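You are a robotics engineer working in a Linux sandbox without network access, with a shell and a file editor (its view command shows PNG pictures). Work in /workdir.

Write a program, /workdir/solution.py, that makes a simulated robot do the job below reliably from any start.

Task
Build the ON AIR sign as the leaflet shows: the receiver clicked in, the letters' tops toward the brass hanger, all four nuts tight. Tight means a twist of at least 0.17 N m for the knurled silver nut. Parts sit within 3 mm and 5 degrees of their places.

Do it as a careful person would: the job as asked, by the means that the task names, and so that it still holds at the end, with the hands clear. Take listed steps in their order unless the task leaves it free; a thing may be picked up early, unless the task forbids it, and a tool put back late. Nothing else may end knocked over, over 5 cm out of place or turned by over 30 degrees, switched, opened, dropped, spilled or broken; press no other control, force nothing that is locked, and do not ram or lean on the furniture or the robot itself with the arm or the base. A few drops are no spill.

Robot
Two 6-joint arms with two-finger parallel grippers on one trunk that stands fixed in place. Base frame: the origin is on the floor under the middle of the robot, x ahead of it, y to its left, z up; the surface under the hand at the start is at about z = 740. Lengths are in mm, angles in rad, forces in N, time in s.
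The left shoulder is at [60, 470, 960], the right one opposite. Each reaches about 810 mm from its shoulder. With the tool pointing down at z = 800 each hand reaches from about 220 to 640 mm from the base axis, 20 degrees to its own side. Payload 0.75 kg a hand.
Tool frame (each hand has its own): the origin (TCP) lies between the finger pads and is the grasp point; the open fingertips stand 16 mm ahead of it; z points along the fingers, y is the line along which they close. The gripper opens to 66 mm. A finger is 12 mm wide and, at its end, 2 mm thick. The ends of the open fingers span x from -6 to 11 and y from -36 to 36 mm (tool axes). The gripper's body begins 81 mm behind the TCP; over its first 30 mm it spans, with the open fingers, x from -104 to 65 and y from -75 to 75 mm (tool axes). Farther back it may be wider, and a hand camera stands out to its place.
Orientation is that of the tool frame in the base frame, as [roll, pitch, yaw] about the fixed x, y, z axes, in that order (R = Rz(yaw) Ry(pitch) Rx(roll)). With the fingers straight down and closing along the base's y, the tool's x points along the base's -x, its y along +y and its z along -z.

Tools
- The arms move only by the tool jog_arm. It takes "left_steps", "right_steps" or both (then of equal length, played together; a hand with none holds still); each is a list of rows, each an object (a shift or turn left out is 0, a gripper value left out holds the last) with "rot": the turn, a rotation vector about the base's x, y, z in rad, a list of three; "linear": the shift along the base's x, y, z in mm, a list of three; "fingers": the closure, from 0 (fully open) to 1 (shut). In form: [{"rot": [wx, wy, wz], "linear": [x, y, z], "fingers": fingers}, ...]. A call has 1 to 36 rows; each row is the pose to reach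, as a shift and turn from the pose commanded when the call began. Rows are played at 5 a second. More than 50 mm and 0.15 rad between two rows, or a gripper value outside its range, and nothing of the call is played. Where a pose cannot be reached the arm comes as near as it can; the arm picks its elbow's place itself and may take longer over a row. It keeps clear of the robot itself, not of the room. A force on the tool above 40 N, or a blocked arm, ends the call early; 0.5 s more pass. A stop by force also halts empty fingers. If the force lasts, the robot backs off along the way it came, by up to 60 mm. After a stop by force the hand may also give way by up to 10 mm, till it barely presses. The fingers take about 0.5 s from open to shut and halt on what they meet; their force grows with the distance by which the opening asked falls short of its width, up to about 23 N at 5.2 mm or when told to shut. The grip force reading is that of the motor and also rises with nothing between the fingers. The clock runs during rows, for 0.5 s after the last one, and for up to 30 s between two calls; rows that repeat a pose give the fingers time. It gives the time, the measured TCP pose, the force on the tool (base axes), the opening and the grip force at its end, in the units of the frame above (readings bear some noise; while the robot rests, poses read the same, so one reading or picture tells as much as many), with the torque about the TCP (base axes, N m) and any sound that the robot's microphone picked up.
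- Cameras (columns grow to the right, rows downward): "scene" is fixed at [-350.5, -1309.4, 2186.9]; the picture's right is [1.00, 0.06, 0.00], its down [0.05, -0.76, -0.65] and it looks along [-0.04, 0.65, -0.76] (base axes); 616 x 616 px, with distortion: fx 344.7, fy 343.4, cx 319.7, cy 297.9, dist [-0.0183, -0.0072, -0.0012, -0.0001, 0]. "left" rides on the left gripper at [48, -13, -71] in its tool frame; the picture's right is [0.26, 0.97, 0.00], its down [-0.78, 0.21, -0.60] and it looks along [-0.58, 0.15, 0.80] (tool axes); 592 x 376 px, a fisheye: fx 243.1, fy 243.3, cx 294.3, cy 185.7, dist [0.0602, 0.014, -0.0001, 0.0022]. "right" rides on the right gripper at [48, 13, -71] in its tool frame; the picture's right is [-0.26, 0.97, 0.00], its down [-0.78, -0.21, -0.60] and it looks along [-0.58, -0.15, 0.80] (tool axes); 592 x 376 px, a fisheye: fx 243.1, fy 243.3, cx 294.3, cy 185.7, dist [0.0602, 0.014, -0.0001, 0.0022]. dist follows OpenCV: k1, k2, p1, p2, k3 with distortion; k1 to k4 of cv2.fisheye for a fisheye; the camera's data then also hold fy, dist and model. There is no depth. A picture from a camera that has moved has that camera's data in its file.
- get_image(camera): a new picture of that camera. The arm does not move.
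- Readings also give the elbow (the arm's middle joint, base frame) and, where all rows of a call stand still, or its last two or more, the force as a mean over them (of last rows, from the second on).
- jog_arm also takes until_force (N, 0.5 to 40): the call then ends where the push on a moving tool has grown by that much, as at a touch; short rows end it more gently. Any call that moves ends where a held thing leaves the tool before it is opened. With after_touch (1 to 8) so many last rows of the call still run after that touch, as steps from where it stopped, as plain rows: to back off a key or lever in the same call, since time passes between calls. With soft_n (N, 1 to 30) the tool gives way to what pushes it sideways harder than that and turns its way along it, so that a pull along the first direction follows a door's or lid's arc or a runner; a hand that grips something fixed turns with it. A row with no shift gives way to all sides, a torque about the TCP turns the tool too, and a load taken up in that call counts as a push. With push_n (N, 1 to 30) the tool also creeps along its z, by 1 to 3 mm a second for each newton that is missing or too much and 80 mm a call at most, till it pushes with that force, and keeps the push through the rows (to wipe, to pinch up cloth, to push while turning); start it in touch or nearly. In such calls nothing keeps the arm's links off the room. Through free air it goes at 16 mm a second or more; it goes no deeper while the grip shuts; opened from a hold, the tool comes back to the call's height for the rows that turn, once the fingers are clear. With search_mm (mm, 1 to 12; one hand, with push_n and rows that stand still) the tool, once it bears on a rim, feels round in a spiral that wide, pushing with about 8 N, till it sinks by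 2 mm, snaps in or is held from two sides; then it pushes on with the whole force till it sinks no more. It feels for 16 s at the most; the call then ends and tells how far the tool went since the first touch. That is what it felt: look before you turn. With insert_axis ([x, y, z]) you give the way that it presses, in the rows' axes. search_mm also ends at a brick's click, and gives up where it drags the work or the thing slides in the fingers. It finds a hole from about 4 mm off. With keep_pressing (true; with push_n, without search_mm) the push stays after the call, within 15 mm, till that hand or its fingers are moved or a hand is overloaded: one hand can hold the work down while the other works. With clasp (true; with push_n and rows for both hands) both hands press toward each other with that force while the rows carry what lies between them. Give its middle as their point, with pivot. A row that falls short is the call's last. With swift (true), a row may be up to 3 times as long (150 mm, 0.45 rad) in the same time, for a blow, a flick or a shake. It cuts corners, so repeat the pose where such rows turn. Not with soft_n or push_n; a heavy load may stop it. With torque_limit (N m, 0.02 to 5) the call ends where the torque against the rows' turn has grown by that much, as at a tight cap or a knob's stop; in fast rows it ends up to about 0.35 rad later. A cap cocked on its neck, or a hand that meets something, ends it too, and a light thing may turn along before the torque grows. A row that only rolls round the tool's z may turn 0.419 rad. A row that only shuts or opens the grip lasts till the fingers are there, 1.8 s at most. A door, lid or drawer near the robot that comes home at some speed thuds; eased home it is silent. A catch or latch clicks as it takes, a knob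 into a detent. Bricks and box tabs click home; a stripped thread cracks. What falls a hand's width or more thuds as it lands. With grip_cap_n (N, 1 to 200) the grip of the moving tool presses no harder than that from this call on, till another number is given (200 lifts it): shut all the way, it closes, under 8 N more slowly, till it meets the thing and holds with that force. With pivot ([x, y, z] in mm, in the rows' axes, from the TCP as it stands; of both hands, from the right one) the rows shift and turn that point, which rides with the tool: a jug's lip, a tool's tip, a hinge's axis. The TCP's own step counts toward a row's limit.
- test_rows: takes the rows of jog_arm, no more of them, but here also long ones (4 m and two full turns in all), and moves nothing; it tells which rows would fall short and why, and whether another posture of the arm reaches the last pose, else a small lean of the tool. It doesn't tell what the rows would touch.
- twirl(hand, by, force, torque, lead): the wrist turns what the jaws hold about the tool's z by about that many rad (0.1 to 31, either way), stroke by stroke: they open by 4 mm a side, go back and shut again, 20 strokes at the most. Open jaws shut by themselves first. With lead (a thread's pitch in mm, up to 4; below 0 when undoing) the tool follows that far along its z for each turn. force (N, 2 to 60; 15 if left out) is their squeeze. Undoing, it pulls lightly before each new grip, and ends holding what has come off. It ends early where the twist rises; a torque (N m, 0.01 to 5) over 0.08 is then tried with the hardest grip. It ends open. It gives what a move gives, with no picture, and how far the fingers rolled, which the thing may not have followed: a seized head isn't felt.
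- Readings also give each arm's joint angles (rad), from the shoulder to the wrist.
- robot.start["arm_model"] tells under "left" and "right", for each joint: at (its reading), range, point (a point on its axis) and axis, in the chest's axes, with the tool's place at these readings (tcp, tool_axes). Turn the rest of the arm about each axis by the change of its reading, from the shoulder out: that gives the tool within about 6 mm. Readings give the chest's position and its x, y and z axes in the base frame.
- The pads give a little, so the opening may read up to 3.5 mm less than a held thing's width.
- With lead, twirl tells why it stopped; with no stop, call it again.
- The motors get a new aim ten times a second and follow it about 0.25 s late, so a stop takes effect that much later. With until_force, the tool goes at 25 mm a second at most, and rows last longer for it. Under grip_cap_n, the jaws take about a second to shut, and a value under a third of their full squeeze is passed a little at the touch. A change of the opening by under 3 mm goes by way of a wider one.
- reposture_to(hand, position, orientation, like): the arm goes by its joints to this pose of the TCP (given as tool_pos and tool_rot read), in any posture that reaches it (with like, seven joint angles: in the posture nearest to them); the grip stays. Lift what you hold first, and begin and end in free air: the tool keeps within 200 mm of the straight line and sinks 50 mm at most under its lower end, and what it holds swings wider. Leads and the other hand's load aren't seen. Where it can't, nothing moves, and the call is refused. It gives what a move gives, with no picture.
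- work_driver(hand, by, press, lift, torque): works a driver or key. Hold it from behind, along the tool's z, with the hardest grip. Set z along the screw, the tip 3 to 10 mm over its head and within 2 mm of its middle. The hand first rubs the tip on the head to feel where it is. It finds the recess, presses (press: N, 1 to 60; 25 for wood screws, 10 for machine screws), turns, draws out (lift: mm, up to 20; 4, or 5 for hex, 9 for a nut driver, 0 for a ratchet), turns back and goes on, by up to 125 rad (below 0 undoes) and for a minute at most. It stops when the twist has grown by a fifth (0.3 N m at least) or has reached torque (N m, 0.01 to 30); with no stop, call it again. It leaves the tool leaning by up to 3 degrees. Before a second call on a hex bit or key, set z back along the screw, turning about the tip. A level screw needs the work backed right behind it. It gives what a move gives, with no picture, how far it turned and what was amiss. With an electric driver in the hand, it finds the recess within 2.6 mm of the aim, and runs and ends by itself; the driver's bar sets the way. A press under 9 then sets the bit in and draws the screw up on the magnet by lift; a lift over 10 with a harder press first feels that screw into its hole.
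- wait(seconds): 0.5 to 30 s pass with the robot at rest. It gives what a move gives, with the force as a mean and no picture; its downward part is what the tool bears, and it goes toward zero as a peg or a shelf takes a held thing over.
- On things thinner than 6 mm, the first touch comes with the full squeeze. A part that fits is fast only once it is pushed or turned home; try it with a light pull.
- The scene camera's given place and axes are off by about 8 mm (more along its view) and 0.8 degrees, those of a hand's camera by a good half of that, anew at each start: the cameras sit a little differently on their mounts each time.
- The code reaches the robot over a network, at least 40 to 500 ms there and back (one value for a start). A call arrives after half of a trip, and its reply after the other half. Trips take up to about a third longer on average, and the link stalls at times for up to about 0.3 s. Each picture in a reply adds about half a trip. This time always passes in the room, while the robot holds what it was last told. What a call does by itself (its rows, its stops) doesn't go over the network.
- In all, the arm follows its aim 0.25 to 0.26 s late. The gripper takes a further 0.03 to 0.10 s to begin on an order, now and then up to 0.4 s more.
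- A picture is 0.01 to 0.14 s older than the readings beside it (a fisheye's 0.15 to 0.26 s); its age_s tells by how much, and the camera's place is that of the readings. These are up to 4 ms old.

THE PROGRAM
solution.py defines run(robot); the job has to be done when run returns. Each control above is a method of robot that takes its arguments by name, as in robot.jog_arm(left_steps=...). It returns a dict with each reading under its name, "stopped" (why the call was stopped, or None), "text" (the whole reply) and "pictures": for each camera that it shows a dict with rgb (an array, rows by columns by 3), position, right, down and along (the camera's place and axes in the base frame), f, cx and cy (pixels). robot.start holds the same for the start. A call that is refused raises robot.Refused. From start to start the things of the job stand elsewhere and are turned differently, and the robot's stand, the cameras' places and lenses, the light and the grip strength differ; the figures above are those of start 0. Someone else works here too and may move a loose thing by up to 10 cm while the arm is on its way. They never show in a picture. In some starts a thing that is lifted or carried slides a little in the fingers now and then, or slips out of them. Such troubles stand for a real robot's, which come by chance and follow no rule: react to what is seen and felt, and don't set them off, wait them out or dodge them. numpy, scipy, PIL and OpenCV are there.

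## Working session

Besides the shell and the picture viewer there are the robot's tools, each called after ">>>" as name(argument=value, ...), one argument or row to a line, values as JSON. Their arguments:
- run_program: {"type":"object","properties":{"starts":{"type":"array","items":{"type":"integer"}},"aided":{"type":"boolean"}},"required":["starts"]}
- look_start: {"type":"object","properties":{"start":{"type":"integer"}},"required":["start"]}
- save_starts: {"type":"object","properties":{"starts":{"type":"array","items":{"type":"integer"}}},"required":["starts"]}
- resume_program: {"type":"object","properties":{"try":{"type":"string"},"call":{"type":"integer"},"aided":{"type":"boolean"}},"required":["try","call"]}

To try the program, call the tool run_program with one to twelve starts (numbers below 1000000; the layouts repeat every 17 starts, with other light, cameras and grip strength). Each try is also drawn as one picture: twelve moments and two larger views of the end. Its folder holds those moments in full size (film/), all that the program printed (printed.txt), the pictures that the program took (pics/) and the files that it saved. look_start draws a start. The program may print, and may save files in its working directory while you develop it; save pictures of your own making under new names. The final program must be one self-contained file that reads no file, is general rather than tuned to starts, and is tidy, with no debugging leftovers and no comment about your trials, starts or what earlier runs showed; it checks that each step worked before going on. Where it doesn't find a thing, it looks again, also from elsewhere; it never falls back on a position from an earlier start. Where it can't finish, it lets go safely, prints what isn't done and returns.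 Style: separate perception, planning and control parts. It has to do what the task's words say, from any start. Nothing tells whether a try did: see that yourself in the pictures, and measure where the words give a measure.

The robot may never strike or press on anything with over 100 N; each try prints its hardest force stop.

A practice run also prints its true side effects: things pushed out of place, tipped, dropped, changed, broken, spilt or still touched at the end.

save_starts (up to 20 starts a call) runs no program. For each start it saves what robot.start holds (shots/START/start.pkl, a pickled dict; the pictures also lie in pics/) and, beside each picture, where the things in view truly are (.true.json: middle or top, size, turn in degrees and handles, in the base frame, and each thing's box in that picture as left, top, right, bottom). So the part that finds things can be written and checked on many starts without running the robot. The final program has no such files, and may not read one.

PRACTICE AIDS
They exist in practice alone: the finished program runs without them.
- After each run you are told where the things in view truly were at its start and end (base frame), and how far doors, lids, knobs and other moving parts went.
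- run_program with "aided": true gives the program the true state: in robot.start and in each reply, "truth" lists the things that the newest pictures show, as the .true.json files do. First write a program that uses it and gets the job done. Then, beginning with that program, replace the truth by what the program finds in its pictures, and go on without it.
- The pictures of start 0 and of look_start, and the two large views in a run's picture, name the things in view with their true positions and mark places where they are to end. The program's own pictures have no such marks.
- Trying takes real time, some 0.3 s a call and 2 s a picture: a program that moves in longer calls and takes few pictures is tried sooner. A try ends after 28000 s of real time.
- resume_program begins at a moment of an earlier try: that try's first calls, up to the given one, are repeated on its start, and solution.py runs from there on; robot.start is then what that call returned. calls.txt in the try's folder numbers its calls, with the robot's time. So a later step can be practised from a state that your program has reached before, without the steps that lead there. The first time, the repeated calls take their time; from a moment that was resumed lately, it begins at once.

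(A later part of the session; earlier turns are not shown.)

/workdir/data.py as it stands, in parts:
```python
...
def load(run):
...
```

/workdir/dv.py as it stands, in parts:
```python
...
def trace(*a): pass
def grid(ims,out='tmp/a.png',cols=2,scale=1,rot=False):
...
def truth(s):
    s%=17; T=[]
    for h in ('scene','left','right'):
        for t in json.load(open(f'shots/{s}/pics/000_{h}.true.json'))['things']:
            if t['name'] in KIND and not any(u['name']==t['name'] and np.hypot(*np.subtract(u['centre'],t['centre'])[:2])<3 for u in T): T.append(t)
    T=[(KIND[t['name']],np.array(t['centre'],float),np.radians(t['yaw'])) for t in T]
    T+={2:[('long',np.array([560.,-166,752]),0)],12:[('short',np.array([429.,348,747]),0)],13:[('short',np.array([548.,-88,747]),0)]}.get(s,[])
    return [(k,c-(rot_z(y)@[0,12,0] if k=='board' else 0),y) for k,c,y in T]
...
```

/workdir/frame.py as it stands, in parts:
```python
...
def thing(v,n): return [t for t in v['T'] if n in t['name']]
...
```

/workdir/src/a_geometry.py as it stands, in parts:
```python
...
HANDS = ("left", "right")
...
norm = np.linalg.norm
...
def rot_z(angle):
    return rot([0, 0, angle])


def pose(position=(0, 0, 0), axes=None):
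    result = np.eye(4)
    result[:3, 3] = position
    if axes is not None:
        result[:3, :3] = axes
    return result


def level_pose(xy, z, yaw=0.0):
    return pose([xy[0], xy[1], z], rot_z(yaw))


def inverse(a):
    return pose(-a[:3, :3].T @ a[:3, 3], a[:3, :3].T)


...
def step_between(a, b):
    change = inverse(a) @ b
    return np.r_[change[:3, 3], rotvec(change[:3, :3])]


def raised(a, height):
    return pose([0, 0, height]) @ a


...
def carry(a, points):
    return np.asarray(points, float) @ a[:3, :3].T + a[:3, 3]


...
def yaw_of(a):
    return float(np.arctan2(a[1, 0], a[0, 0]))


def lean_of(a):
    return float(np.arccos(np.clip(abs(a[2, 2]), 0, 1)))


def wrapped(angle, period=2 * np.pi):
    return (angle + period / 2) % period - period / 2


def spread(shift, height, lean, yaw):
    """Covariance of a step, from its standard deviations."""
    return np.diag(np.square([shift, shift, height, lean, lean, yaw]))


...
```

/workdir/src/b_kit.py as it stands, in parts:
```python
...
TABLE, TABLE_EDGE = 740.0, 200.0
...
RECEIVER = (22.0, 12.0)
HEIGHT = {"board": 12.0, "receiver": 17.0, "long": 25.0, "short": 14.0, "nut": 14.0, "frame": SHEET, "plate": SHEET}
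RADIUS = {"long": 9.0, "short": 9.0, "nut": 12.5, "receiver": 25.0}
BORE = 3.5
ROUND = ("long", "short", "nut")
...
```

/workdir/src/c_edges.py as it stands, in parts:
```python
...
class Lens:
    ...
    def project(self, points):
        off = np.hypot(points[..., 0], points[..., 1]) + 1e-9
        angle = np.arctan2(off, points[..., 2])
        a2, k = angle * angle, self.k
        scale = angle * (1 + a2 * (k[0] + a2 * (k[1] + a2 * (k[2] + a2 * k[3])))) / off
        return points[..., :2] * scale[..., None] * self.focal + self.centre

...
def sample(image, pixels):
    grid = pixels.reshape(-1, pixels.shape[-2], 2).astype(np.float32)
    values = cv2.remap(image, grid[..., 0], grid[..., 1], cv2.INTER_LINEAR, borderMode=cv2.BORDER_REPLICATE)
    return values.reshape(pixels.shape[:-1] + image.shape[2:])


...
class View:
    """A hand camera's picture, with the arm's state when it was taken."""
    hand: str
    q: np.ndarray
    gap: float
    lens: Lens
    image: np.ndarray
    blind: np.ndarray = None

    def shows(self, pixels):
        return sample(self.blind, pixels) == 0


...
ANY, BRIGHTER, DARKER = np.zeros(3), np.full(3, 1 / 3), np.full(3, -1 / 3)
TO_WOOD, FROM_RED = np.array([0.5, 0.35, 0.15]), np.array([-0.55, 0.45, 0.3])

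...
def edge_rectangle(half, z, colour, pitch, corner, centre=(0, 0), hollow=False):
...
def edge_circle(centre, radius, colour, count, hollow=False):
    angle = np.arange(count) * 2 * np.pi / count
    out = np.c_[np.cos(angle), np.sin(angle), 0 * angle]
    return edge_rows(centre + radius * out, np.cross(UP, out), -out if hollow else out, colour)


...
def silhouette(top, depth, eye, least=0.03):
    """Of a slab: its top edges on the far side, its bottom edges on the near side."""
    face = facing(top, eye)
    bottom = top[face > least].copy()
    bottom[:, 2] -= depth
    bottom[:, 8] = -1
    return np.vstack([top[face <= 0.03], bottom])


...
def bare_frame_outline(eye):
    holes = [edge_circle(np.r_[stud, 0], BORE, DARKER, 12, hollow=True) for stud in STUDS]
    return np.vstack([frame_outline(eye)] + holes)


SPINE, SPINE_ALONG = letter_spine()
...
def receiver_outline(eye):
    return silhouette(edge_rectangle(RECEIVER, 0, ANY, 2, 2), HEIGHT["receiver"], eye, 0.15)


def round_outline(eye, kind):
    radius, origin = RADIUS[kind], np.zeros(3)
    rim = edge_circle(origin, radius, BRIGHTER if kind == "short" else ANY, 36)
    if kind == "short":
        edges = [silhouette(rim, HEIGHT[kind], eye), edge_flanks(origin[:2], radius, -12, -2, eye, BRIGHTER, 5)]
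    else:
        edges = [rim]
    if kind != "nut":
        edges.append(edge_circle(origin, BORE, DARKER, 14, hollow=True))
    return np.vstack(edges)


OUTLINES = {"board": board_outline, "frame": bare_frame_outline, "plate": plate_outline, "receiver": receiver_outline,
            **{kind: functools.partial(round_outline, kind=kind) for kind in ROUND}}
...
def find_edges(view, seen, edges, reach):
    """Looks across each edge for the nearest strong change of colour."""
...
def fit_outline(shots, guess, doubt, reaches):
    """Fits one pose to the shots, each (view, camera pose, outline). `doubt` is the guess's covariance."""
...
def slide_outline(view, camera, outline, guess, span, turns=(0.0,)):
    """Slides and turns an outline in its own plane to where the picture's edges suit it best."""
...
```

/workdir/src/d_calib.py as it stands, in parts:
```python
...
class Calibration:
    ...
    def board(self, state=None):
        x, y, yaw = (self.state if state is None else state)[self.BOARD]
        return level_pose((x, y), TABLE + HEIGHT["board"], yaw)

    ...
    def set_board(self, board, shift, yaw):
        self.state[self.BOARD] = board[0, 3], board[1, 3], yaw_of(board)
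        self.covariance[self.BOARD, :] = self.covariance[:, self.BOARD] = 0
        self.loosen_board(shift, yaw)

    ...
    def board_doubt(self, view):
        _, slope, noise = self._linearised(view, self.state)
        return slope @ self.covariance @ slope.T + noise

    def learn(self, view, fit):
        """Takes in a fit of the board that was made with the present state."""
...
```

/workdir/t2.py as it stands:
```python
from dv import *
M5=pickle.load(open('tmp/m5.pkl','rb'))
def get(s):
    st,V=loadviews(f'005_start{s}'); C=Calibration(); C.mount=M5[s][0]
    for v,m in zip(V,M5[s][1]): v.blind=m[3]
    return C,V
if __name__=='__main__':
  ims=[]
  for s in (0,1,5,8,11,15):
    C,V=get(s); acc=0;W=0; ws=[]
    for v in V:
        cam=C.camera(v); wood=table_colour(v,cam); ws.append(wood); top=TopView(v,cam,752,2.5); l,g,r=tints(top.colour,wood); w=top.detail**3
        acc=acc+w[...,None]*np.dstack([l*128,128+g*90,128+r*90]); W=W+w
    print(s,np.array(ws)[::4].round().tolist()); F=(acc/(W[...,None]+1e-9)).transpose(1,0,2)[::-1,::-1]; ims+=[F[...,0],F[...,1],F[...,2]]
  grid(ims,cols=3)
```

View /workdir/tmp/a.png

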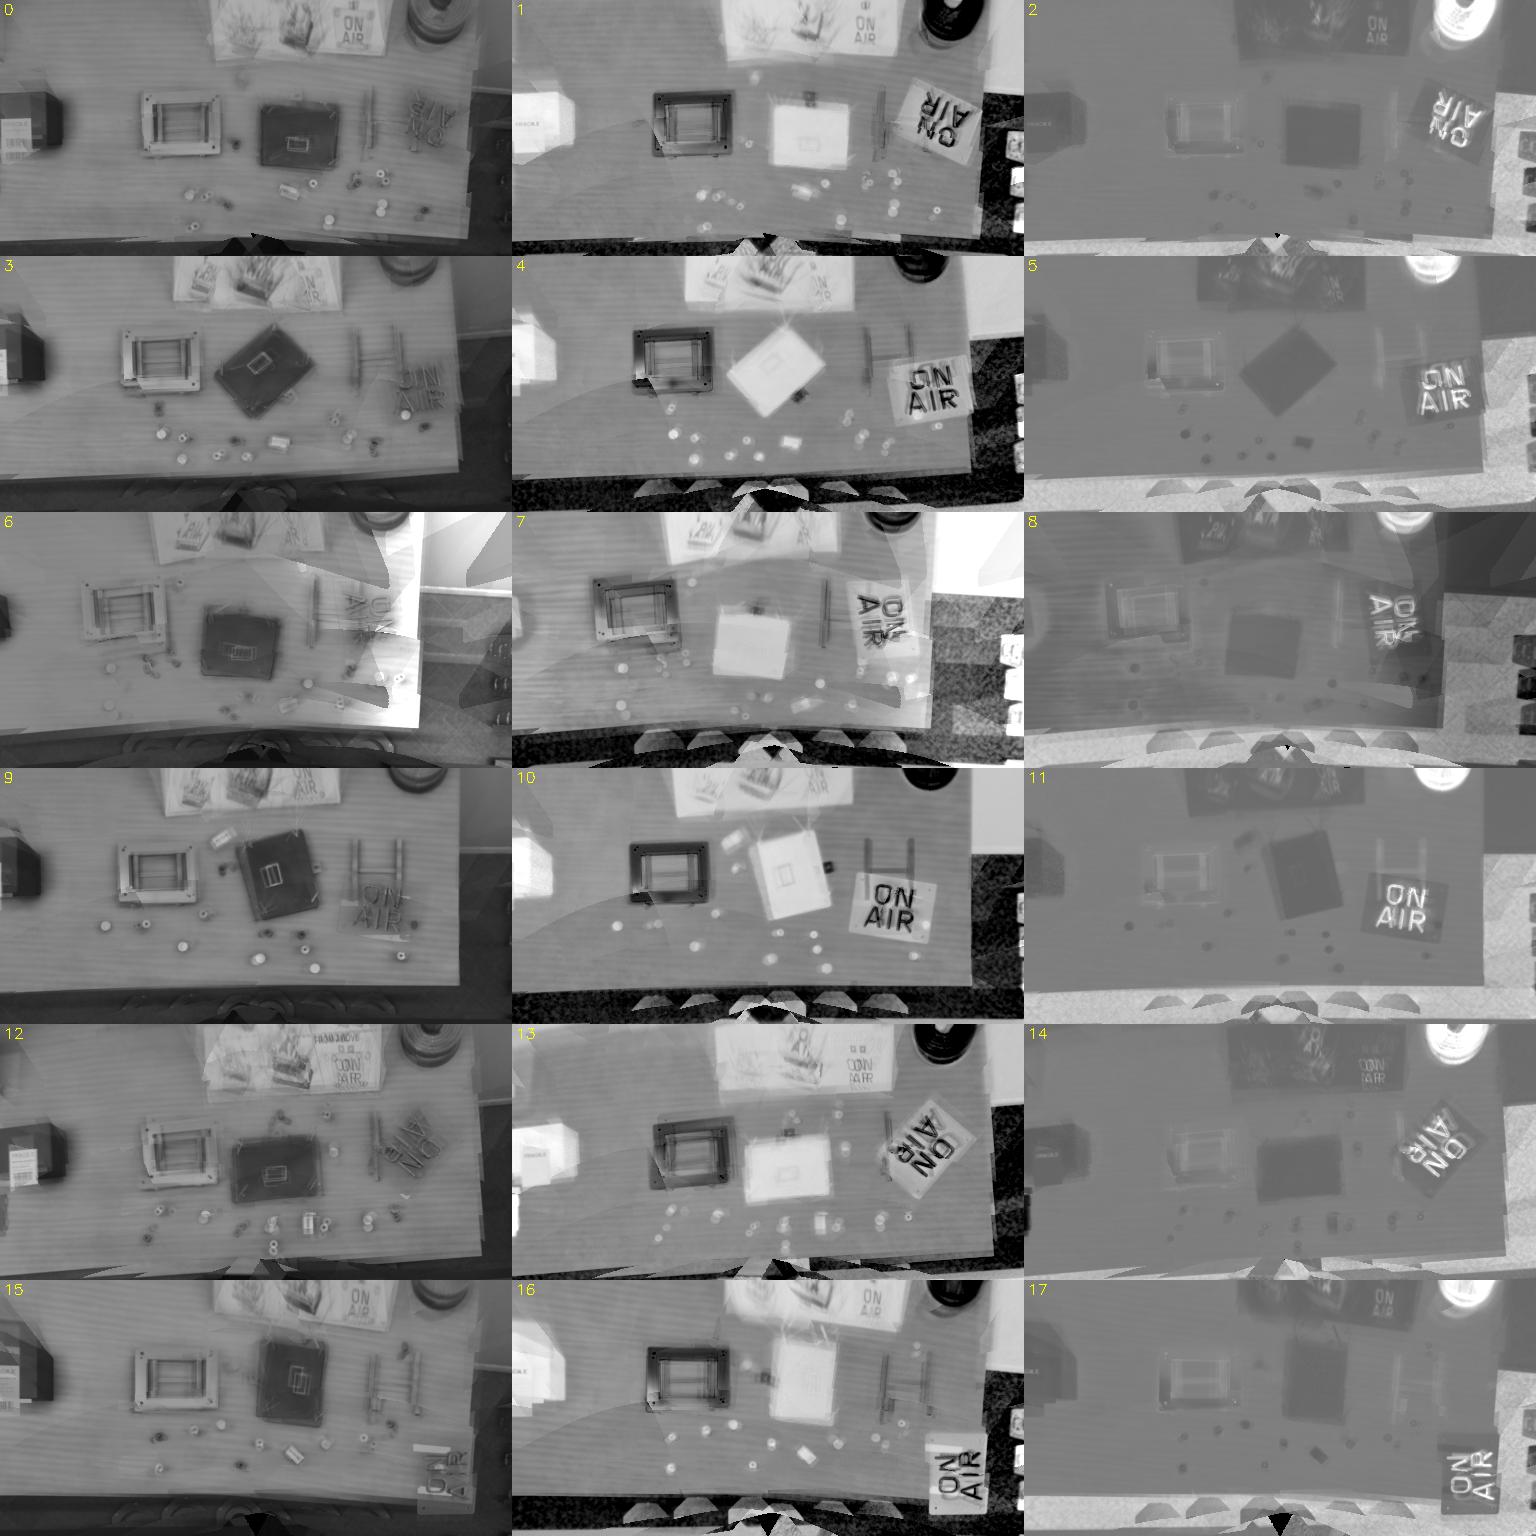

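```bash
cd /workdir; cat > src/e_find.py <<'E'
# =====================================================================================
# Perception: finding things on the table
# =====================================================================================

BENCH = (160.0, -640.0), (800.0, 640.0)


class TopView:
    """A picture redrawn as seen from straight above, for things at one height."""

    def __init__(self, view, camera, z, pitch, area=BENCH):
        xs, ys = (np.arange(area[0][i], area[1][i], pitch) for i in (0, 1))
        self.points = np.stack(np.broadcast_arrays(xs[None], ys[:, None], z), -1)
        pixels = view.lens.project(carry(inverse(camera), self.points))
        sight = camera[:3, 3] - self.points
        far = norm(sight, axis=2)
        self.colour = sample(view.image, pixels)
        self.detail = view.shows(pixels) * sight[..., 2] / far * view.lens.focal[0] / far


def table_colour(view, camera):
    top = TopView(view, camera, TABLE, 8.0, ((220, -520), (680, 520)))
    colours = top.colour[top.detail > 0.3 * top.detail.max()] + 4
    red, green, blue = colours.T
    wood = colours[(red > 1.03 * green) & (red < 1.4 * green) & (red > 1.22 * blue) & (red < 2.1 * blue) & (red > 70)]
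    return np.median(wood, axis=0) if len(wood) > 20 else np.array([200.0, 165.0, 120.0])


def tints(colour, wood):
    """Against the table's colour: lightness, greyness (0 for wood, 1 for grey, below 0 for gold), redness."""
    red, green, blue = np.moveaxis((colour + 4) / wood, -1, 0)
    return (red + green) / 2, np.log(blue / red) / np.log(wood[0] / wood[2]), np.log(red / green) / 0.6


LOOKS_LIKE = {
    "board": lambda light, grey, red: np.clip(2 * grey - 0.4, 0, 1) * np.clip(4.5 - 4 * light, 0, 1),
    "frame": lambda light, grey, red: np.maximum(np.clip(-3 * grey - 0.6, 0, 1) * (red < 0.3), np.clip(8 * light - 9, 0, 1)),
    "plate": lambda light, grey, red: np.clip(2 * red - 0.6, 0, 1) * (light > 0.3),
    "receiver": lambda light, grey, red: np.clip(2 * grey - 0.4, 0, 1) * np.clip(4 * light - 3, 0, 1),
    "table": lambda light, grey, red: (np.abs(grey) < 0.4) * (np.abs(red) < 0.25) * (light > 0.45) * 1.0,
}


def mosaic(views, calibration, kind, z, pitch, area=BENCH):
    """How much each spot looks like this kind of thing (NaN where unseen), and the spots' places."""
    total, weight = 0.0, 0.0
    for view in views:
        top = TopView(view, calibration.camera(view), z, pitch, area)
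        total = total + top.detail**3 * LOOKS_LIKE[kind](*tints(top.colour, view.wood))
        weight = weight + top.detail**3
    return np.where(weight > 0.005, total / (weight + 1e-12), np.nan).astype(np.float32), top.points


def stencil(kind, yaw, pitch):
    """Weights that are positive on the thing and negative on what should lie bare around it."""
    reach = {"plate": 95, "receiver": 38}.get(kind, 145)
    ticks = np.arange(-(reach // pitch), reach // pitch + 1) * pitch
    local = np.stack(np.meshgrid(ticks, ticks), -1) @ rot_z(yaw)[:2, :2]

    def within(half, margin=0):
        return np.all(np.abs(local) < np.add(half, margin), axis=-1)

    if kind == "plate":
        on = np.min([norm(local - point, axis=-1) for point in SPINE[::2]], axis=0) < 4.5
        around = within((70, 62))
    elif kind == "receiver":
        on, around = within(RECEIVER), within(RECEIVER, 8)
    else:
        on, around = within(PANEL) & ~(within(WINDOW) & (kind == "frame")), within(PANEL, 14)
    around = around & ~on
    return (on / on.sum() - around / around.sum()).astype(np.float32)


def spot_flat_things(views, calibration, kind, z, count, area=BENCH):
    """The likeliest poses of a board, frame, plate or receiver, best first."""
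    pitch = {"plate": 2.5, "receiver": 2.5}.get(kind, 4.0)
    likeness, points = mosaic(views, calibration, kind, z, pitch, area)
    likeness = np.nan_to_num(likeness, nan=0.25)
    yaws = np.arange(0, 2 * np.pi if kind == "plate" else np.pi, 0.17 if kind == "receiver" else 0.085)
    scores = np.array([cv2.filter2D(likeness, -1, stencil(kind, yaw, pitch), borderType=cv2.BORDER_CONSTANT)
                       for yaw in yaws])
    best, poses = scores.max(0), []
    for _ in range(count):
        at = np.unravel_index(best.argmax(), best.shape)
        if best[at] < 0.15:
            break
        poses.append(level_pose(points[at], z, yaws[scores[:, at[0], at[1]].argmax()]))
        best[norm(points - points[at], axis=2) < (30 if kind == "receiver" else 60)] = 0
    return poses


def prospect(view, camera, outline, thing):
    """How well a view shows a thing: the share of its outline in sight, and that weighed by nearness."""
    seen = inverse(camera) @ thing
    eye = inverse(seen)[:3, 3]
    share = view.shows(view.lens.project(carry(seen, outline(eye)[:, :3]))).mean()
    return share, share * eye[2] / norm(eye) ** 2


def fit_board_anew(view, camera, guess):
    """The board from a rough guess, which may be a half turn out."""
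    fits = []
    for flip in (0, np.pi):
        start = slide_outline(view, camera, board_outline, guess @ pose(axes=rot_z(flip)), 45, np.linspace(-0.12, 0.12, 7))
        fits.append(fit_outline([(view, camera, board_outline)], start, spread(20, 20, 0.08, 0.1), (10, 7, 4, 2, 2)))
    return max(fits, key=lambda fit: fit.agreeing)


def calibrate_on_board(views, calibration):
    """Finds the board in these views and learns the arms' errors from it. Gives the views used, by hand."""
    used = {hand: 0 for hand in HANDS}
    for guess in spot_flat_things(views, calibration, "board", TABLE + HEIGHT["board"], 3):
        ranked = [(prospect(view, calibration.camera(view), board_outline, guess), view) for view in views]
        ranked = [view for (share, _), view in sorted(ranked, key=lambda entry: -entry[0][1]) if share > 0.45]
        for view in ranked[:3] + ranked:
            camera = calibration.camera(view)
            if view.learnt or norm(camera[:3, 3] - guess[:3, 3]) > 480:
                continue
            if sum(used.values()) == 0:
                fit = fit_board_anew(view, camera, guess)
            else:
                start = slide_outline(view, camera, board_outline, calibration.board(), 20 if used[view.hand] else 45,
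                                      np.linspace(-0.08, 0.08, 5))
                doubt = 4 * calibration.board_doubt(view) + spread(3, 1, 0.005, 0.02)
                fit = fit_outline([(view, camera, board_outline)], start, doubt, (8, 5, 3, 2, 2))
            trace("calib", view.hand, fit.shown, fit.share, step_between(calibration.board(), fit.pose))
            if fit.share > 0.68 and fit.agreeing > 70:
                if sum(used.values()) == 0:
                    calibration.set_board(fit.pose, 50, 0.3)
                trace("  chi", calibration.learn(view, fit))
                view.learnt = True
                used[view.hand] += 1
        if sum(used.values()):
            break
    return used


E
python - <<'E'
import re
p='/workdir/src/c_edges.py'; s=open(p).read()
s=s.replace("    blind: np.ndarray = None\n","    blind: np.ndarray = None\n    wood: np.ndarray = None\n    learnt: bool = False\n"); open(p,'w').write(s)
E
cat > t3.py <<'E'
from t2 import *
import dv
out={}
for s in sorted(M5):
    C,V=get(s); L=[]; dv.trace=lambda *a:L.append(a); t0=time.time()
    for v in V: v.wood=table_colour(v,C.camera(v))
    u=calibrate_on_board(V,C); T=truth(s); b=[t for t in T if t[0]=='board'][0]
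    print(s,u,(C.state[24:26]-b[1][:2]).round(1),np.degrees(wrapped(C.state[26]-b[2])).round(1),'share',[round(a[3],2) for a in L if a[0]=='calib'],'chi',[round(a[1]) for a in L if a[0]!='calib'],round(time.time()-t0,1))
    out[s]=C.state,C.covariance
pickle.dump(out,open('tmp/c5.pkl','wb'))
E
python t3.py
```

```text
0 {'left': 4, 'right': 6} [-3.  -3.1] -0.4 share [0.85, 0.97, 0.83, 0.9, 0.86, 0.75, 0.78, 0.91, 0.77, 0.84] chi [2, 2, 1, 0, 1, 3, 20, 1, 9, 12] 1.0
1 {'left': 5, 'right': 6} [5.1 4.3] 0.0 share [0.81, 0.81, 0.83, 0.9, 0.82, 0.82, 0.75, 0.85, 0.74, 0.78, 0.73] chi [1, 4, 2, 2, 3, 2, 2, 3, 1, 1, 2] 1.2
2 {'left': 4, 'right': 5} [4.3 2.7] 0.5 share [0.96, 0.82, 0.87, 0.92, 0.89, 1.0, 0.92, 0.73, 0.87, 0.97] chi [1, 1, 7, 3, 2, 1, 1, 1, 1] 1.2
4 {'left': 5, 'right': 5} [1.3 4.9] 0.7 share [0.79, 0.79, 0.87, 0.91, 0.83, 0.85, 0.81, 0.91, 0.8, 0.9] chi [0, 3, 2, 3, 3, 0, 1, 1, 2, 1] 1.3
5 {'left': 6, 'right': 4} [-8.7  3. ] 0.8 share [0.87, 0.99, 0.92, 0.91, 0.8, 0.91, 0.86, 0.92, 0.81, 0.75] chi [2, 3, 2, 1, 2, 2, 1, 1, 1, 0] 1.2
7 {'left': 7, 'right': 3} [-5.5  1.3] 0.3 share [0.82, 0.72, 0.72, 0.77, 0.76, 0.84, 0.9, 0.84, 0.81, 0.77] chi [1, 1, 1, 1, 2, 0, 3, 2, 1, 1] 1.1
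8 {'left': 4, 'right': 7} [ 3.  -1.6] 0.1 share [0.89, 0.79, 0.92, 0.71, 0.76, 0.78, 0.93, 0.92, 0.83, 0.7, 0.86] chi [0, 3, 3, 1, 4, 3, 1, 3, 0, 0, 3] 1.1
9 {'left': 4, 'right': 4} [2.3 2.2] -0.1 share [0.87, 0.95, 0.7, 0.69, 0.91, 0.82, 0.81, 0.8] chi [0, 0, 4, 4, 1, 2, 2, 2] 1.1
11 {'left': 4, 'right': 4} [2.6 1.1] -0.4 share [0.8, 0.97, 0.93, 0.97, 0.92, 0.82, 0.73, 0.8, 0.96, 0.83, 0.93] chi [1, 20, 3, 2, 1, 0, 3, 2] 1.2
12 {'left': 5, 'right': 4} [ 0.3 -4.1] -0.4 share [0.92, 0.92, 0.78, 0.73, 0.83, 0.83, 0.94, 0.82, 0.87] chi [2, 10, 1, 1, 3, 2, 3, 1, 1] 1.0
13 {'left': 4, 'right': 4} [-3.7 -1.1] 0.3 share [0.94, 0.92, 0.77, 0.83, 0.98, 0.98, 0.7, 0.98, 0.99, 0.92] chi [0, 2, 1, 1, 5, 1, 1, 3] 1.2
15 {'left': 4, 'right': 6} [ 1.9 -1.6] -0.4 share [0.85, 0.8, 0.84, 0.79, 0.89, 0.85, 0.85, 0.9, 0.83, 0.83] chi [1, 3, 3, 5, 1, 1, 1, 1, 1, 3] 1.1
```

```bash
cd /workdir; cat > t4.py <<'E'
from t2 import *
C5=pickle.load(open('tmp/c5.pkl','rb'))
def getc(s):
    C,V=get(s); C.state,C.covariance=C5[s]
    for v in V: v.wood=table_colour(v,C.camera(v))
    T=truth(s); b=[t for t in T if t[0]=='board'][0]; G=C.board()@inverse(level_pose(b[1],752,b[2]))
    return C,V,[(k,carry(G,c),y+yaw_of(G)) for k,c,y in T]
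if __name__=='__main__':
  rng=np.random.default_rng(0); ims={k:[] for k in ROUND+('receiver',)}
  for s in sorted(M5):
    C,V,T=getc(s)
    for k,c,y in T:
        if k in ims:
            for v in V:
                top=TopView(v,C.camera(v),TABLE+HEIGHT[k],.8,(c[:2]-30,c[:2]+29.9))
                if top.detail[20:55,20:55].min()>.5: ims[k].append(top.colour)
  print({k:len(v) for k,v in ims.items()})
  grid([ims[k][i] for k,n in zip(ims,(80,60,60,20)) for i in rng.permutation(len(ims[k]))[:n]],cols=20)
E
python t4.py
```

```text
{'long': 139, 'short': 141, 'nut': 146, 'receiver': 36}
```

View /workdir/tmp/a.png

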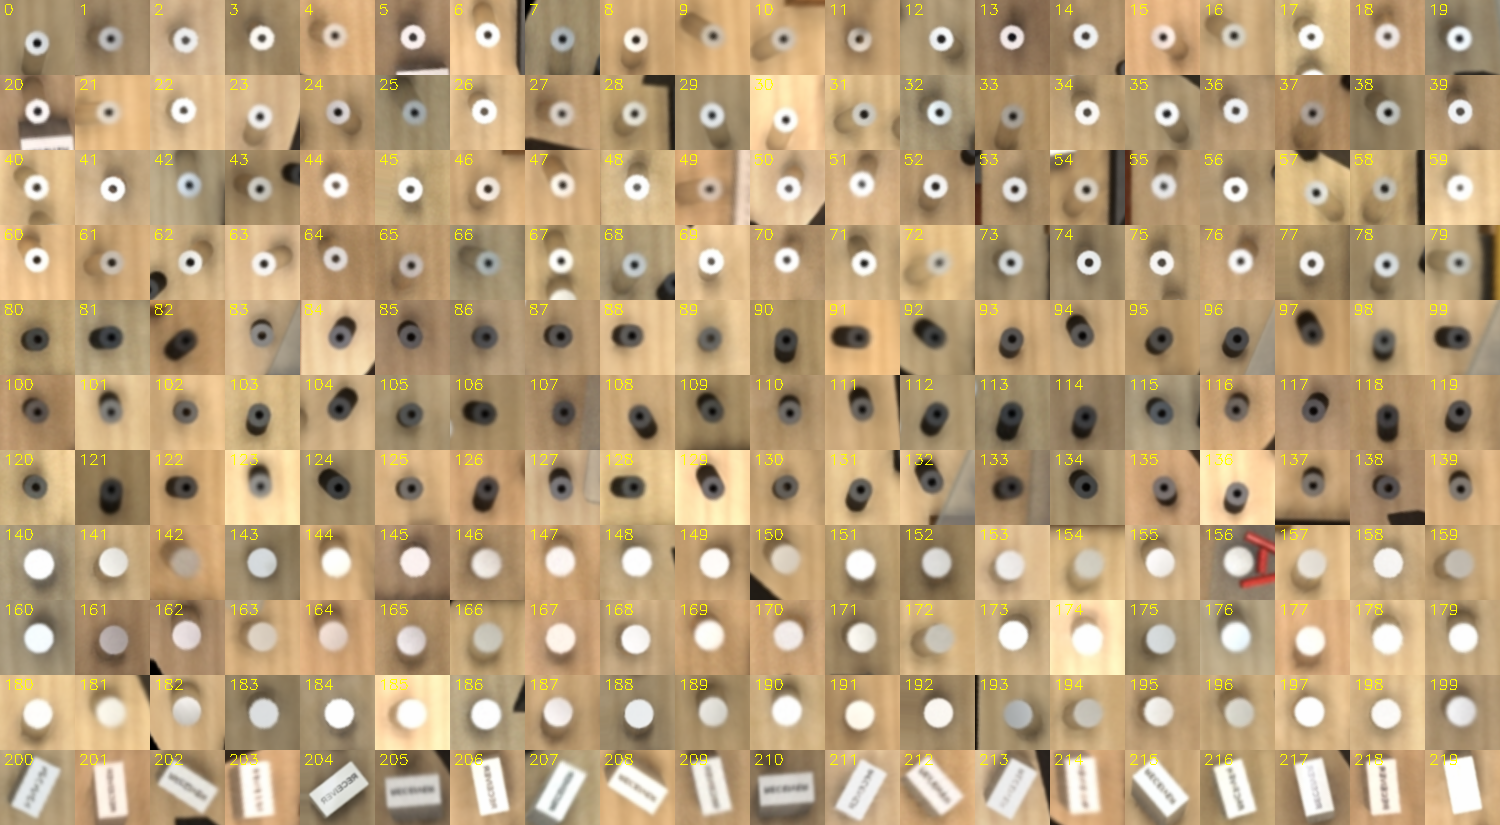

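```bash
cd /workdir; python - <<'E'
p='/workdir/src/c_edges.py'; s=open(p).read()
s=s.replace("TO_WOOD, FROM_RED = np.array([0.5, 0.35, 0.15]), np.array([-0.55, 0.45, 0.3])","TO_WOOD, FROM_RED, FROM_SILVER = np.array([[0.5, 0.35, 0.15], [-0.55, 0.45, 0.3], [0.25, -0.25, -0.9]])")
s=s.replace('rim = edge_circle(origin, radius, BRIGHTER if kind == "short" else ANY, 36)','rim = edge_circle(origin, radius, TO_WOOD if kind == "short" else FROM_SILVER, 36)')
s=s.replace("-12, -2, eye, BRIGHTER, 5)","-12, -2, eye, TO_WOOD, 5)")
s=s.replace('''    return silhouette(edge_rectangle(RECEIVER, 0, ANY, 2, 2), HEIGHT["receiver"], eye, 0.15)''','''    return edge_rectangle(RECEIVER, 0, FROM_SILVER, 2, 2)''')
open(p,'w').write(s)
E
cat >> src/e_find.py <<'E'
@dataclass(eq=False)
class Thing:
    kind: str
    pose: np.ndarray
    weight: float = 1.0

    @property
    def xy(self):
        return self.pose[:2, 3]


def round_scores(view, camera, kind, z, area):
    """How well each spot shows the top of such a part: contrast all round its rim, and a hole or none."""
    pitch, radius = 1.25, RADIUS[kind]
    top = TopView(view, camera, z, pitch, area)

    def logged(colour, channel):
        return cv2.GaussianBlur(np.log(colour[..., channel] + 12), (0, 0), 0.9)

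    def ring(image, distance):
        turns = np.arange(12) * np.pi / 6
        return np.array([cv2.warpAffine(image, np.array([[1, 0, x], [0, 1, y]]), image.shape[::-1],
                                        borderMode=cv2.BORDER_REPLICATE)
                         for x, y in distance / pitch * np.c_[np.cos(turns), np.sin(turns)]])

    shade = logged(top.colour, 0 if kind == "short" else 2)
    inside = ring(shade, 9.3 if kind == "nut" else 6.3)
    hole = inside.mean(0) - shade
    if kind == "short":
        foot = logged(TopView(view, camera, z - HEIGHT[kind], pitch, area).colour, 0)
        rim = np.maximum(ring(shade, radius + 3), ring(foot, radius + 3)) - inside
        middle = 3 * hole + 0.1
    else:
        rim = inside - ring(shade, radius + 3)
        middle = hole if kind == "long" else 0.6 - 4 * np.abs(hole)
    seen = cv2.erode(top.detail.astype(np.float32), np.ones((int(1.6 * radius / pitch),) * 2, np.uint8)) > 0.4
    return np.minimum(np.sort(rim, axis=0)[1:6].mean(0), middle) * seen, top


def spot_round_parts(view, camera, area, kinds=ROUND, floor=TABLE):
    found = []
    for kind in kinds:
        z = floor + HEIGHT[kind]
        score, top = round_scores(view, camera, kind, z, area)
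        peaks = (score > 0.11) & (score == cv2.dilate(score, np.ones((11, 11), np.uint8)))
        for at in zip(*np.nonzero(peaks)):
            fit = fit_outline([(view, camera, OUTLINES[kind])], pose(top.points[at]), spread(3, 1.5, 0.01, 0.01), (3, 2))
            if fit.share > 0.6:
                found.append(Thing(kind, pose([*fit.pose[:2, 3], z]), min(score[at], 0.5) * fit.share * top.detail[at] ** 2))
    return found


def spot_receivers(view, calibration, area):
    camera, z, found = calibration.camera(view), TABLE + HEIGHT["receiver"], []
    for guess in spot_flat_things([view], calibration, "receiver", z, 3, area):
        start = slide_outline(view, camera, receiver_outline, guess, 6, np.linspace(-0.2, 0.2, 5))
        fit = fit_outline([(view, camera, receiver_outline)], start, spread(4, 1.5, 0.01, 0.15), (4, 2, 2))
        if fit.share > 0.7 and fit.shown > 45:
            nearness = view.lens.focal[0] * (camera[2, 3] - z) / norm(camera[:3, 3] - fit.pose[:3, 3]) ** 2
            found.append(Thing("receiver", level_pose(fit.pose[:2, 3], z, yaw_of(fit.pose)), 0.5 * fit.share * nearness**2))
    return found


def around(xy, reach):
    return np.subtract(xy, reach), np.add(xy, reach)


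def spot_small_parts(views, calibration):
    """All small parts that these views show standing on the table, the surest first."""
    sightings = []
    for view in views:
        camera = calibration.camera(view)
        low, high = around(camera[:2, 3] + 60 * camera[:2, 2], 270)
        area = np.maximum(low, (TABLE_EDGE - 10, -600)), np.minimum(high, (760, 600))
        sightings += spot_round_parts(view, camera, area) + spot_receivers(view, calibration, area)
    groups = []
    for sighting in sorted(sightings, key=lambda thing: -thing.weight):
        same = [g for g in groups if g[0].kind == sighting.kind and norm(g[0].xy - sighting.xy) < 12]
        if same:
            same[0].append(sighting)
        else:
            groups.append([sighting])
    parts = []
    for group in sorted(groups, key=lambda g: -sum(thing.weight for thing in g)):
        weights = [thing.weight for thing in group]
        xy = np.average([thing.xy for thing in group], axis=0, weights=weights)
        if all(norm(xy - part.xy) > 17 for part in parts):
            parts.append(Thing(group[0].kind, level_pose(xy, group[0].pose[2, 3], yaw_of(group[0].pose)), sum(weights)))
    return parts


def spot_panel(views, calibration, kind, area=BENCH):
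    """The frame or the plate, wherever it lies, or None."""
    outline = OUTLINES[kind]
    for guess in spot_flat_things(views, calibration, kind, TABLE + (19 if kind == "frame" else 26), 3, area):
        guess = raised(guess, -LETTER_AXIS) if kind == "plate" else guess
        ranked = sorted(views, key=lambda view: -prospect(view, calibration.camera(view), outline, guess)[1])
        for view in ranked[:3]:
            fit = refit_panel(view, calibration.camera(view), kind, guess, 15)
            if fit is not None:
                return Thing(kind, fit.pose)
    return None


def refit_panel(view, camera, kind, guess, span):
    start = slide_outline(view, camera, OUTLINES[kind], guess, span, np.linspace(-0.1, 0.1, 5))
    fit = fit_outline([(view, camera, OUTLINES[kind])], start, spread(6, 8, 0.1, 0.08), (6, 4, 3, 2, 2))
    trace("panel", kind, fit.shown, fit.share, fit.pose[:3, 3], lean_of(fit.pose))
    return fit if fit.share > 0.6 and fit.agreeing > 70 else None


E
cat > t5.py <<'E'
from t4 import *
import dv
for s in sorted(M5):
    C,V,T=getc(s); t0=time.time(); P=spot_small_parts(V,C); t1=time.time()-t0; ok=[];bad=[];used=set()
    for p in P:
        m=[i for i,(k,c,y) in enumerate(T) if k==p.kind and norm(c[:2]-p.xy)<8]
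        if m: used.add(m[0]); ok.append((round(p.weight,2),round(norm(T[m[0]][1][:2]-p.xy),1)))
        else: bad.append((p.kind,p.xy.round().tolist(),round(p.weight,2)))
    print(s,round(t1,1),'minw',sorted(float(o[0]) for o in ok)[:3],'maxerr',max(o[1] for o in ok),'MISS',[(k,c[:2].round().tolist()) for i,(k,c,y) in enumerate(T) if i not in used and k in RADIUS],'FALSE',[(a,b,float(c)) for a,b,c in bad])
    L=[]; dv.trace=lambda *a:L.append(round(a[3],2)); o=[]
    for kind in ('frame','plate'):
        p=spot_panel(V,C,kind); k,c,y=[t for t in T if t[0]==kind][0]
        o+=[None] if p is None else [(p.pose[:3,3]-c).round(1),np.degrees([wrapped(yaw_of(p.pose)-y,np.pi if kind=='frame' else 2*np.pi),lean_of(p.pose)]).round(1)]
    print('      ',*o,L)
E
python t5.py
```

```text
0 7.9 minw [0.03, 0.06, 0.09] maxerr 4.2 MISS [] FALSE [('nut', [454.0, -463.0], 0.04), ('nut', [458.0, 213.0], 0.03)]
       [1.2 1.3 0.2] [-0.2  0.2] [-1.7  1.  -5. ] [-0.7  5.3] [0.8, 0.96]
1 8.2 minw [0.06, 0.24, 0.27] maxerr 3.0 MISS [('nut', [368.0, 242.0]), ('nut', [413.0, -366.0])] FALSE []
       [-1.4  0.7  0.7] [0.5 0.2] [ 0.6  0.5 -4.8] [-0.1  5.9] [0.84, 0.93]
2 7.9 minw [0.14, 0.17, 0.19] maxerr 4.1 MISS [('nut', [372.0, 86.0])] FALSE [('nut', [679.0, 62.0], 0.02), ('nut', [667.0, 38.0], 0.02)]
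       [0.7 0.3 1.1] [0.  0.2] [-3.  -0.9 -3.6] [-0.5  6.6] [0.82, 0.95]
4 8.0 minw [0.03, 0.17, 0.33] maxerr 2.8 MISS [('nut', [298.0, 169.0]), ('nut', [351.0, 5.0])] FALSE []
       [ 2.6 -0.3  0.5] [-0.1  0.1] [ 0.3  0.3 -5. ] [0.1 5.8] [0.84, 0.9]
5 7.0 minw [0.09, 0.12, 0.23] maxerr 3.1 MISS [('nut', [373.0, -310.0])] FALSE [('nut', [551.0, -311.0], 0.03), ('nut', [501.0, 305.0], 0.02)]
       [ 1.5  0.2 -0.4] [-0.3  0.7] [-2.3  0.4 -2.8] [0.3 6.1] [0.83, 0.97]
7 7.5 minw [0.04, 0.05, 0.12] maxerr 3.8 MISS [('nut', [396.0, 48.0]), ('nut', [402.0, -121.0])] FALSE [('nut', [528.0, -183.0], 0.16), ('nut', [525.0, -133.0], 0.03)]
       [-0.2  0.8  0.1] [0.  0.2] [ 0.   0.1 -4.8] [-0.2  0.1] [0.84, 0.71]
8 7.7 minw [0.22, 0.26, 0.26] maxerr 3.8 MISS [('nut', [414.0, 373.0])] FALSE []
       [ 2.5 -0.8  1.1] [-0.4  0.3] [-2.6  0.9 -5.9] [-0.6  1. ] [0.86, 0.94]
9 8.0 minw [0.11, 0.22, 0.22] maxerr 4.1 MISS [('nut', [578.0, -131.0]), ('nut', [414.0, -181.0])] FALSE []
       [-1.5  0.3  0.8] [0.5 0.2] [ 1.5  1.1 -2.6] [0.9 1. ] [0.84, 0.95]
11 8.0 minw [0.06, 0.11, 0.45] maxerr 2.7 MISS [('nut', [302.0, -274.0]), ('nut', [306.0, -36.0])] FALSE [('long', [571.0, -175.0], 0.84), ('receiver', [735.0, -199.0], 0.07), ('nut', [492.0, -422.0], 0.05)]
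       [ 1.5  0.  -0.6] [0.1 0.3] [ 0.7  1.4 -4.7] [0.1 0.7] [0.83, 0.91]
12 7.6 minw [0.04, 0.04, 0.08] maxerr 2.9 MISS [('nut', [381.0, 329.0])] FALSE [('nut', [557.0, -400.0], 0.16), ('receiver', [670.0, -151.0], 0.11)]
       [ 1.3 -0.   0.5] [0.  0.1] [-0.6 -0.5 -5.8] [-0.2  5.2] [0.96, 0.97]
13 7.3 minw [0.05, 0.16, 0.19] maxerr 4.2 MISS [('nut', [353.0, 255.0]), ('nut', [347.0, 320.0])] FALSE [('nut', [556.0, -419.0], 0.05), ('long', [739.0, -392.0], 0.02), ('nut', [459.0, -320.0], 0.02)]
       [ 2.3 -0.   0.8] [-0.2  0.2] [-3.5 -1.9 -5.8] [-0.7  6.8] [0.77, 0.95]
15 7.1 minw [0.05, 0.08, 0.14] maxerr 4.2 MISS [('nut', [335.0, -471.0])] FALSE []
       [-2.7  0.2  1.6] [0.5 0.3] [ 2.3 -1.  -4.9] [0.2 7.5] [0.89, 0.97]
```

```bash
cd /workdir; sed -i 's/HEIGHT = {"board": 12.0/HEIGHT = {"board": 14.0/' src/b_kit.py; python t3.py >/dev/null; cat > t6.py <<'E'
from t4 import *
R={}
for s in sorted(M5):
    C,V,T=getc(s)
    for k,c,y in T:
        if k not in ROUND: continue
        for v in V:
            cam=C.camera(v); top=TopView(v,cam,TABLE+HEIGHT[k],3,around(c[:2],15))
            if top.detail.min()<.8: continue
            g=slide_outline(v,cam,OUTLINES[k],pose([c[0],c[1],TABLE+HEIGHT[k]]),5)
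            for name,r0,o in (('rim',RADIUS[k]-.4,lambda r:edge_circle(np.zeros(3),r,TO_WOOD if k=='short' else FROM_SILVER,36)),('hole',3.3,lambda r:edge_circle(np.zeros(3),r,DARKER,20,True))):
                if name=='hole' and k=='nut': continue
                r=r0
                for it in range(3):
                    f=fit_outline([(v,cam,lambda e:o(r))],g,spread(3,.01,.001,.001),(2,)); g2=f.pose; seen=inverse(cam)@g2
                    P,tg,n,w=find_edges(v,seen,o(r),2); m=((tg-v.lens.project(carry(seen,P)))*n).sum(1); r+=np.median(m)*norm(seen[:3,3])/243*(1 if name=='rim' else -1)
                R.setdefault((k,name),[]).append(r)
for k,r in R.items(): print(k,len(r),np.percentile(r,[10,30,50,70,90]))
E
python t6.py
```

```text
('long', 'rim') 49 [9.4  9.62 9.65 9.74 9.81]
('long', 'hole') 49 [2.74 2.9  3.04 3.12 3.24]
('short', 'rim') 42 [8.52 8.59 8.64 8.73 9.09]
('short', 'hole') 42 [2.84 3.   3.07 3.15 3.34]
('nut', 'rim') 48 [11.59 11.69 11.78 11.85 11.98]
```

```bash
cd /workdir; python - <<'E'
p='/workdir/src/b_kit.py'; s=open(p).read()
s=s.replace('''RADIUS = {"long": 9.0, "short": 9.0, "nut": 12.5, "receiver": 25.0}
BORE = 3.5''','''RADIUS = {"long": 9.5, "short": 9.3, "nut": 12.5, "receiver": 25.0}
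FACE_RADIUS = {"long": 9.6, "short": 8.7, "nut": 11.75}
BORE = {"long": 3.1, "short": 3.1, "frame": 3.5}''')
open(p,'w').write(s)
p='/workdir/src/c_edges.py'; s=open(p).read()
s=s.replace('np.r_[stud, 0], BORE,','np.r_[stud, 0], BORE["frame"],').replace('edge_circle(origin, BORE,','edge_circle(origin, BORE[kind],').replace('radius, origin = RADIUS[kind]','radius, origin = FACE_RADIUS[kind]')
s=s.replace('''    bottom[:, 2] -= depth''','''    bottom[:, 2] -= depth''')
open(p,'w').write(s)
p='/workdir/src/e_find.py'; s=open(p).read()
s=s.replace("pitch, radius = 1.25, RADIUS[kind]","pitch, radius = 1.5, FACE_RADIUS[kind]").replace("(0, 0), 0.9)","(0, 0), 0.7)").replace('9.3 if kind == "nut" else 6.3','radius - 2.8')
open(p,'w').write(s)
E
python t5.py | grep minw
```

```text
0 6.3 minw [0.31, 0.48, 0.67] maxerr 2.0 MISS [] FALSE []
1 6.1 minw [0.41, 0.61, 0.67] maxerr 3.6 MISS [] FALSE [('receiver', [688.0, -126.0], 0.05), ('nut', [511.0, -372.0], 0.02), ('nut', [516.0, 271.0], 0.02)]
2 5.9 minw [0.46, 0.48, 0.5] maxerr 3.0 MISS [] FALSE [('nut', [686.0, 51.0], 0.01)]
4 6.1 minw [0.47, 0.54, 0.62] maxerr 2.6 MISS [] FALSE [('short', [522.0, 385.0], 0.02)]
5 5.0 minw [0.32, 0.5, 0.55] maxerr 2.7 MISS [] FALSE [('nut', [551.0, -306.0], 0.08), ('short', [510.0, -303.0], 0.05), ('nut', [503.0, 306.0], 0.02)]
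7 5.9 minw [0.23, 0.45, 0.46] maxerr 2.3 MISS [] FALSE [('nut', [524.0, -179.0], 0.04), ('nut', [527.0, -134.0], 0.02), ('nut', [747.0, 257.0], 0.02)]
8 4.9 minw [0.1, 0.56, 0.58] maxerr 3.2 MISS [] FALSE [('nut', [493.0, -298.0], 0.04)]
9 4.4 minw [0.05, 0.23, 0.47] maxerr 2.9 MISS [] FALSE [('nut', [567.0, -370.0], 0.07)]
11 4.7 minw [0.4, 0.7, 0.9] maxerr 2.2 MISS [] FALSE [('long', [574.0, -174.0], 0.85), ('receiver', [737.0, -198.0], 0.07), ('nut', [493.0, -421.0], 0.04), ('nut', [515.0, -315.0], 0.01)]
12 5.3 minw [0.23, 0.52, 0.61] maxerr 2.7 MISS [] FALSE []
13 5.1 minw [0.18, 0.32, 0.53] maxerr 2.4 MISS [] FALSE [('nut', [557.0, -418.0], 0.06), ('long', [741.0, -392.0], 0.02)]
15 4.8 minw [0.43, 0.62, 0.7] maxerr 4.4 MISS [('nut', [335.0, -471.0])] FALSE []
```

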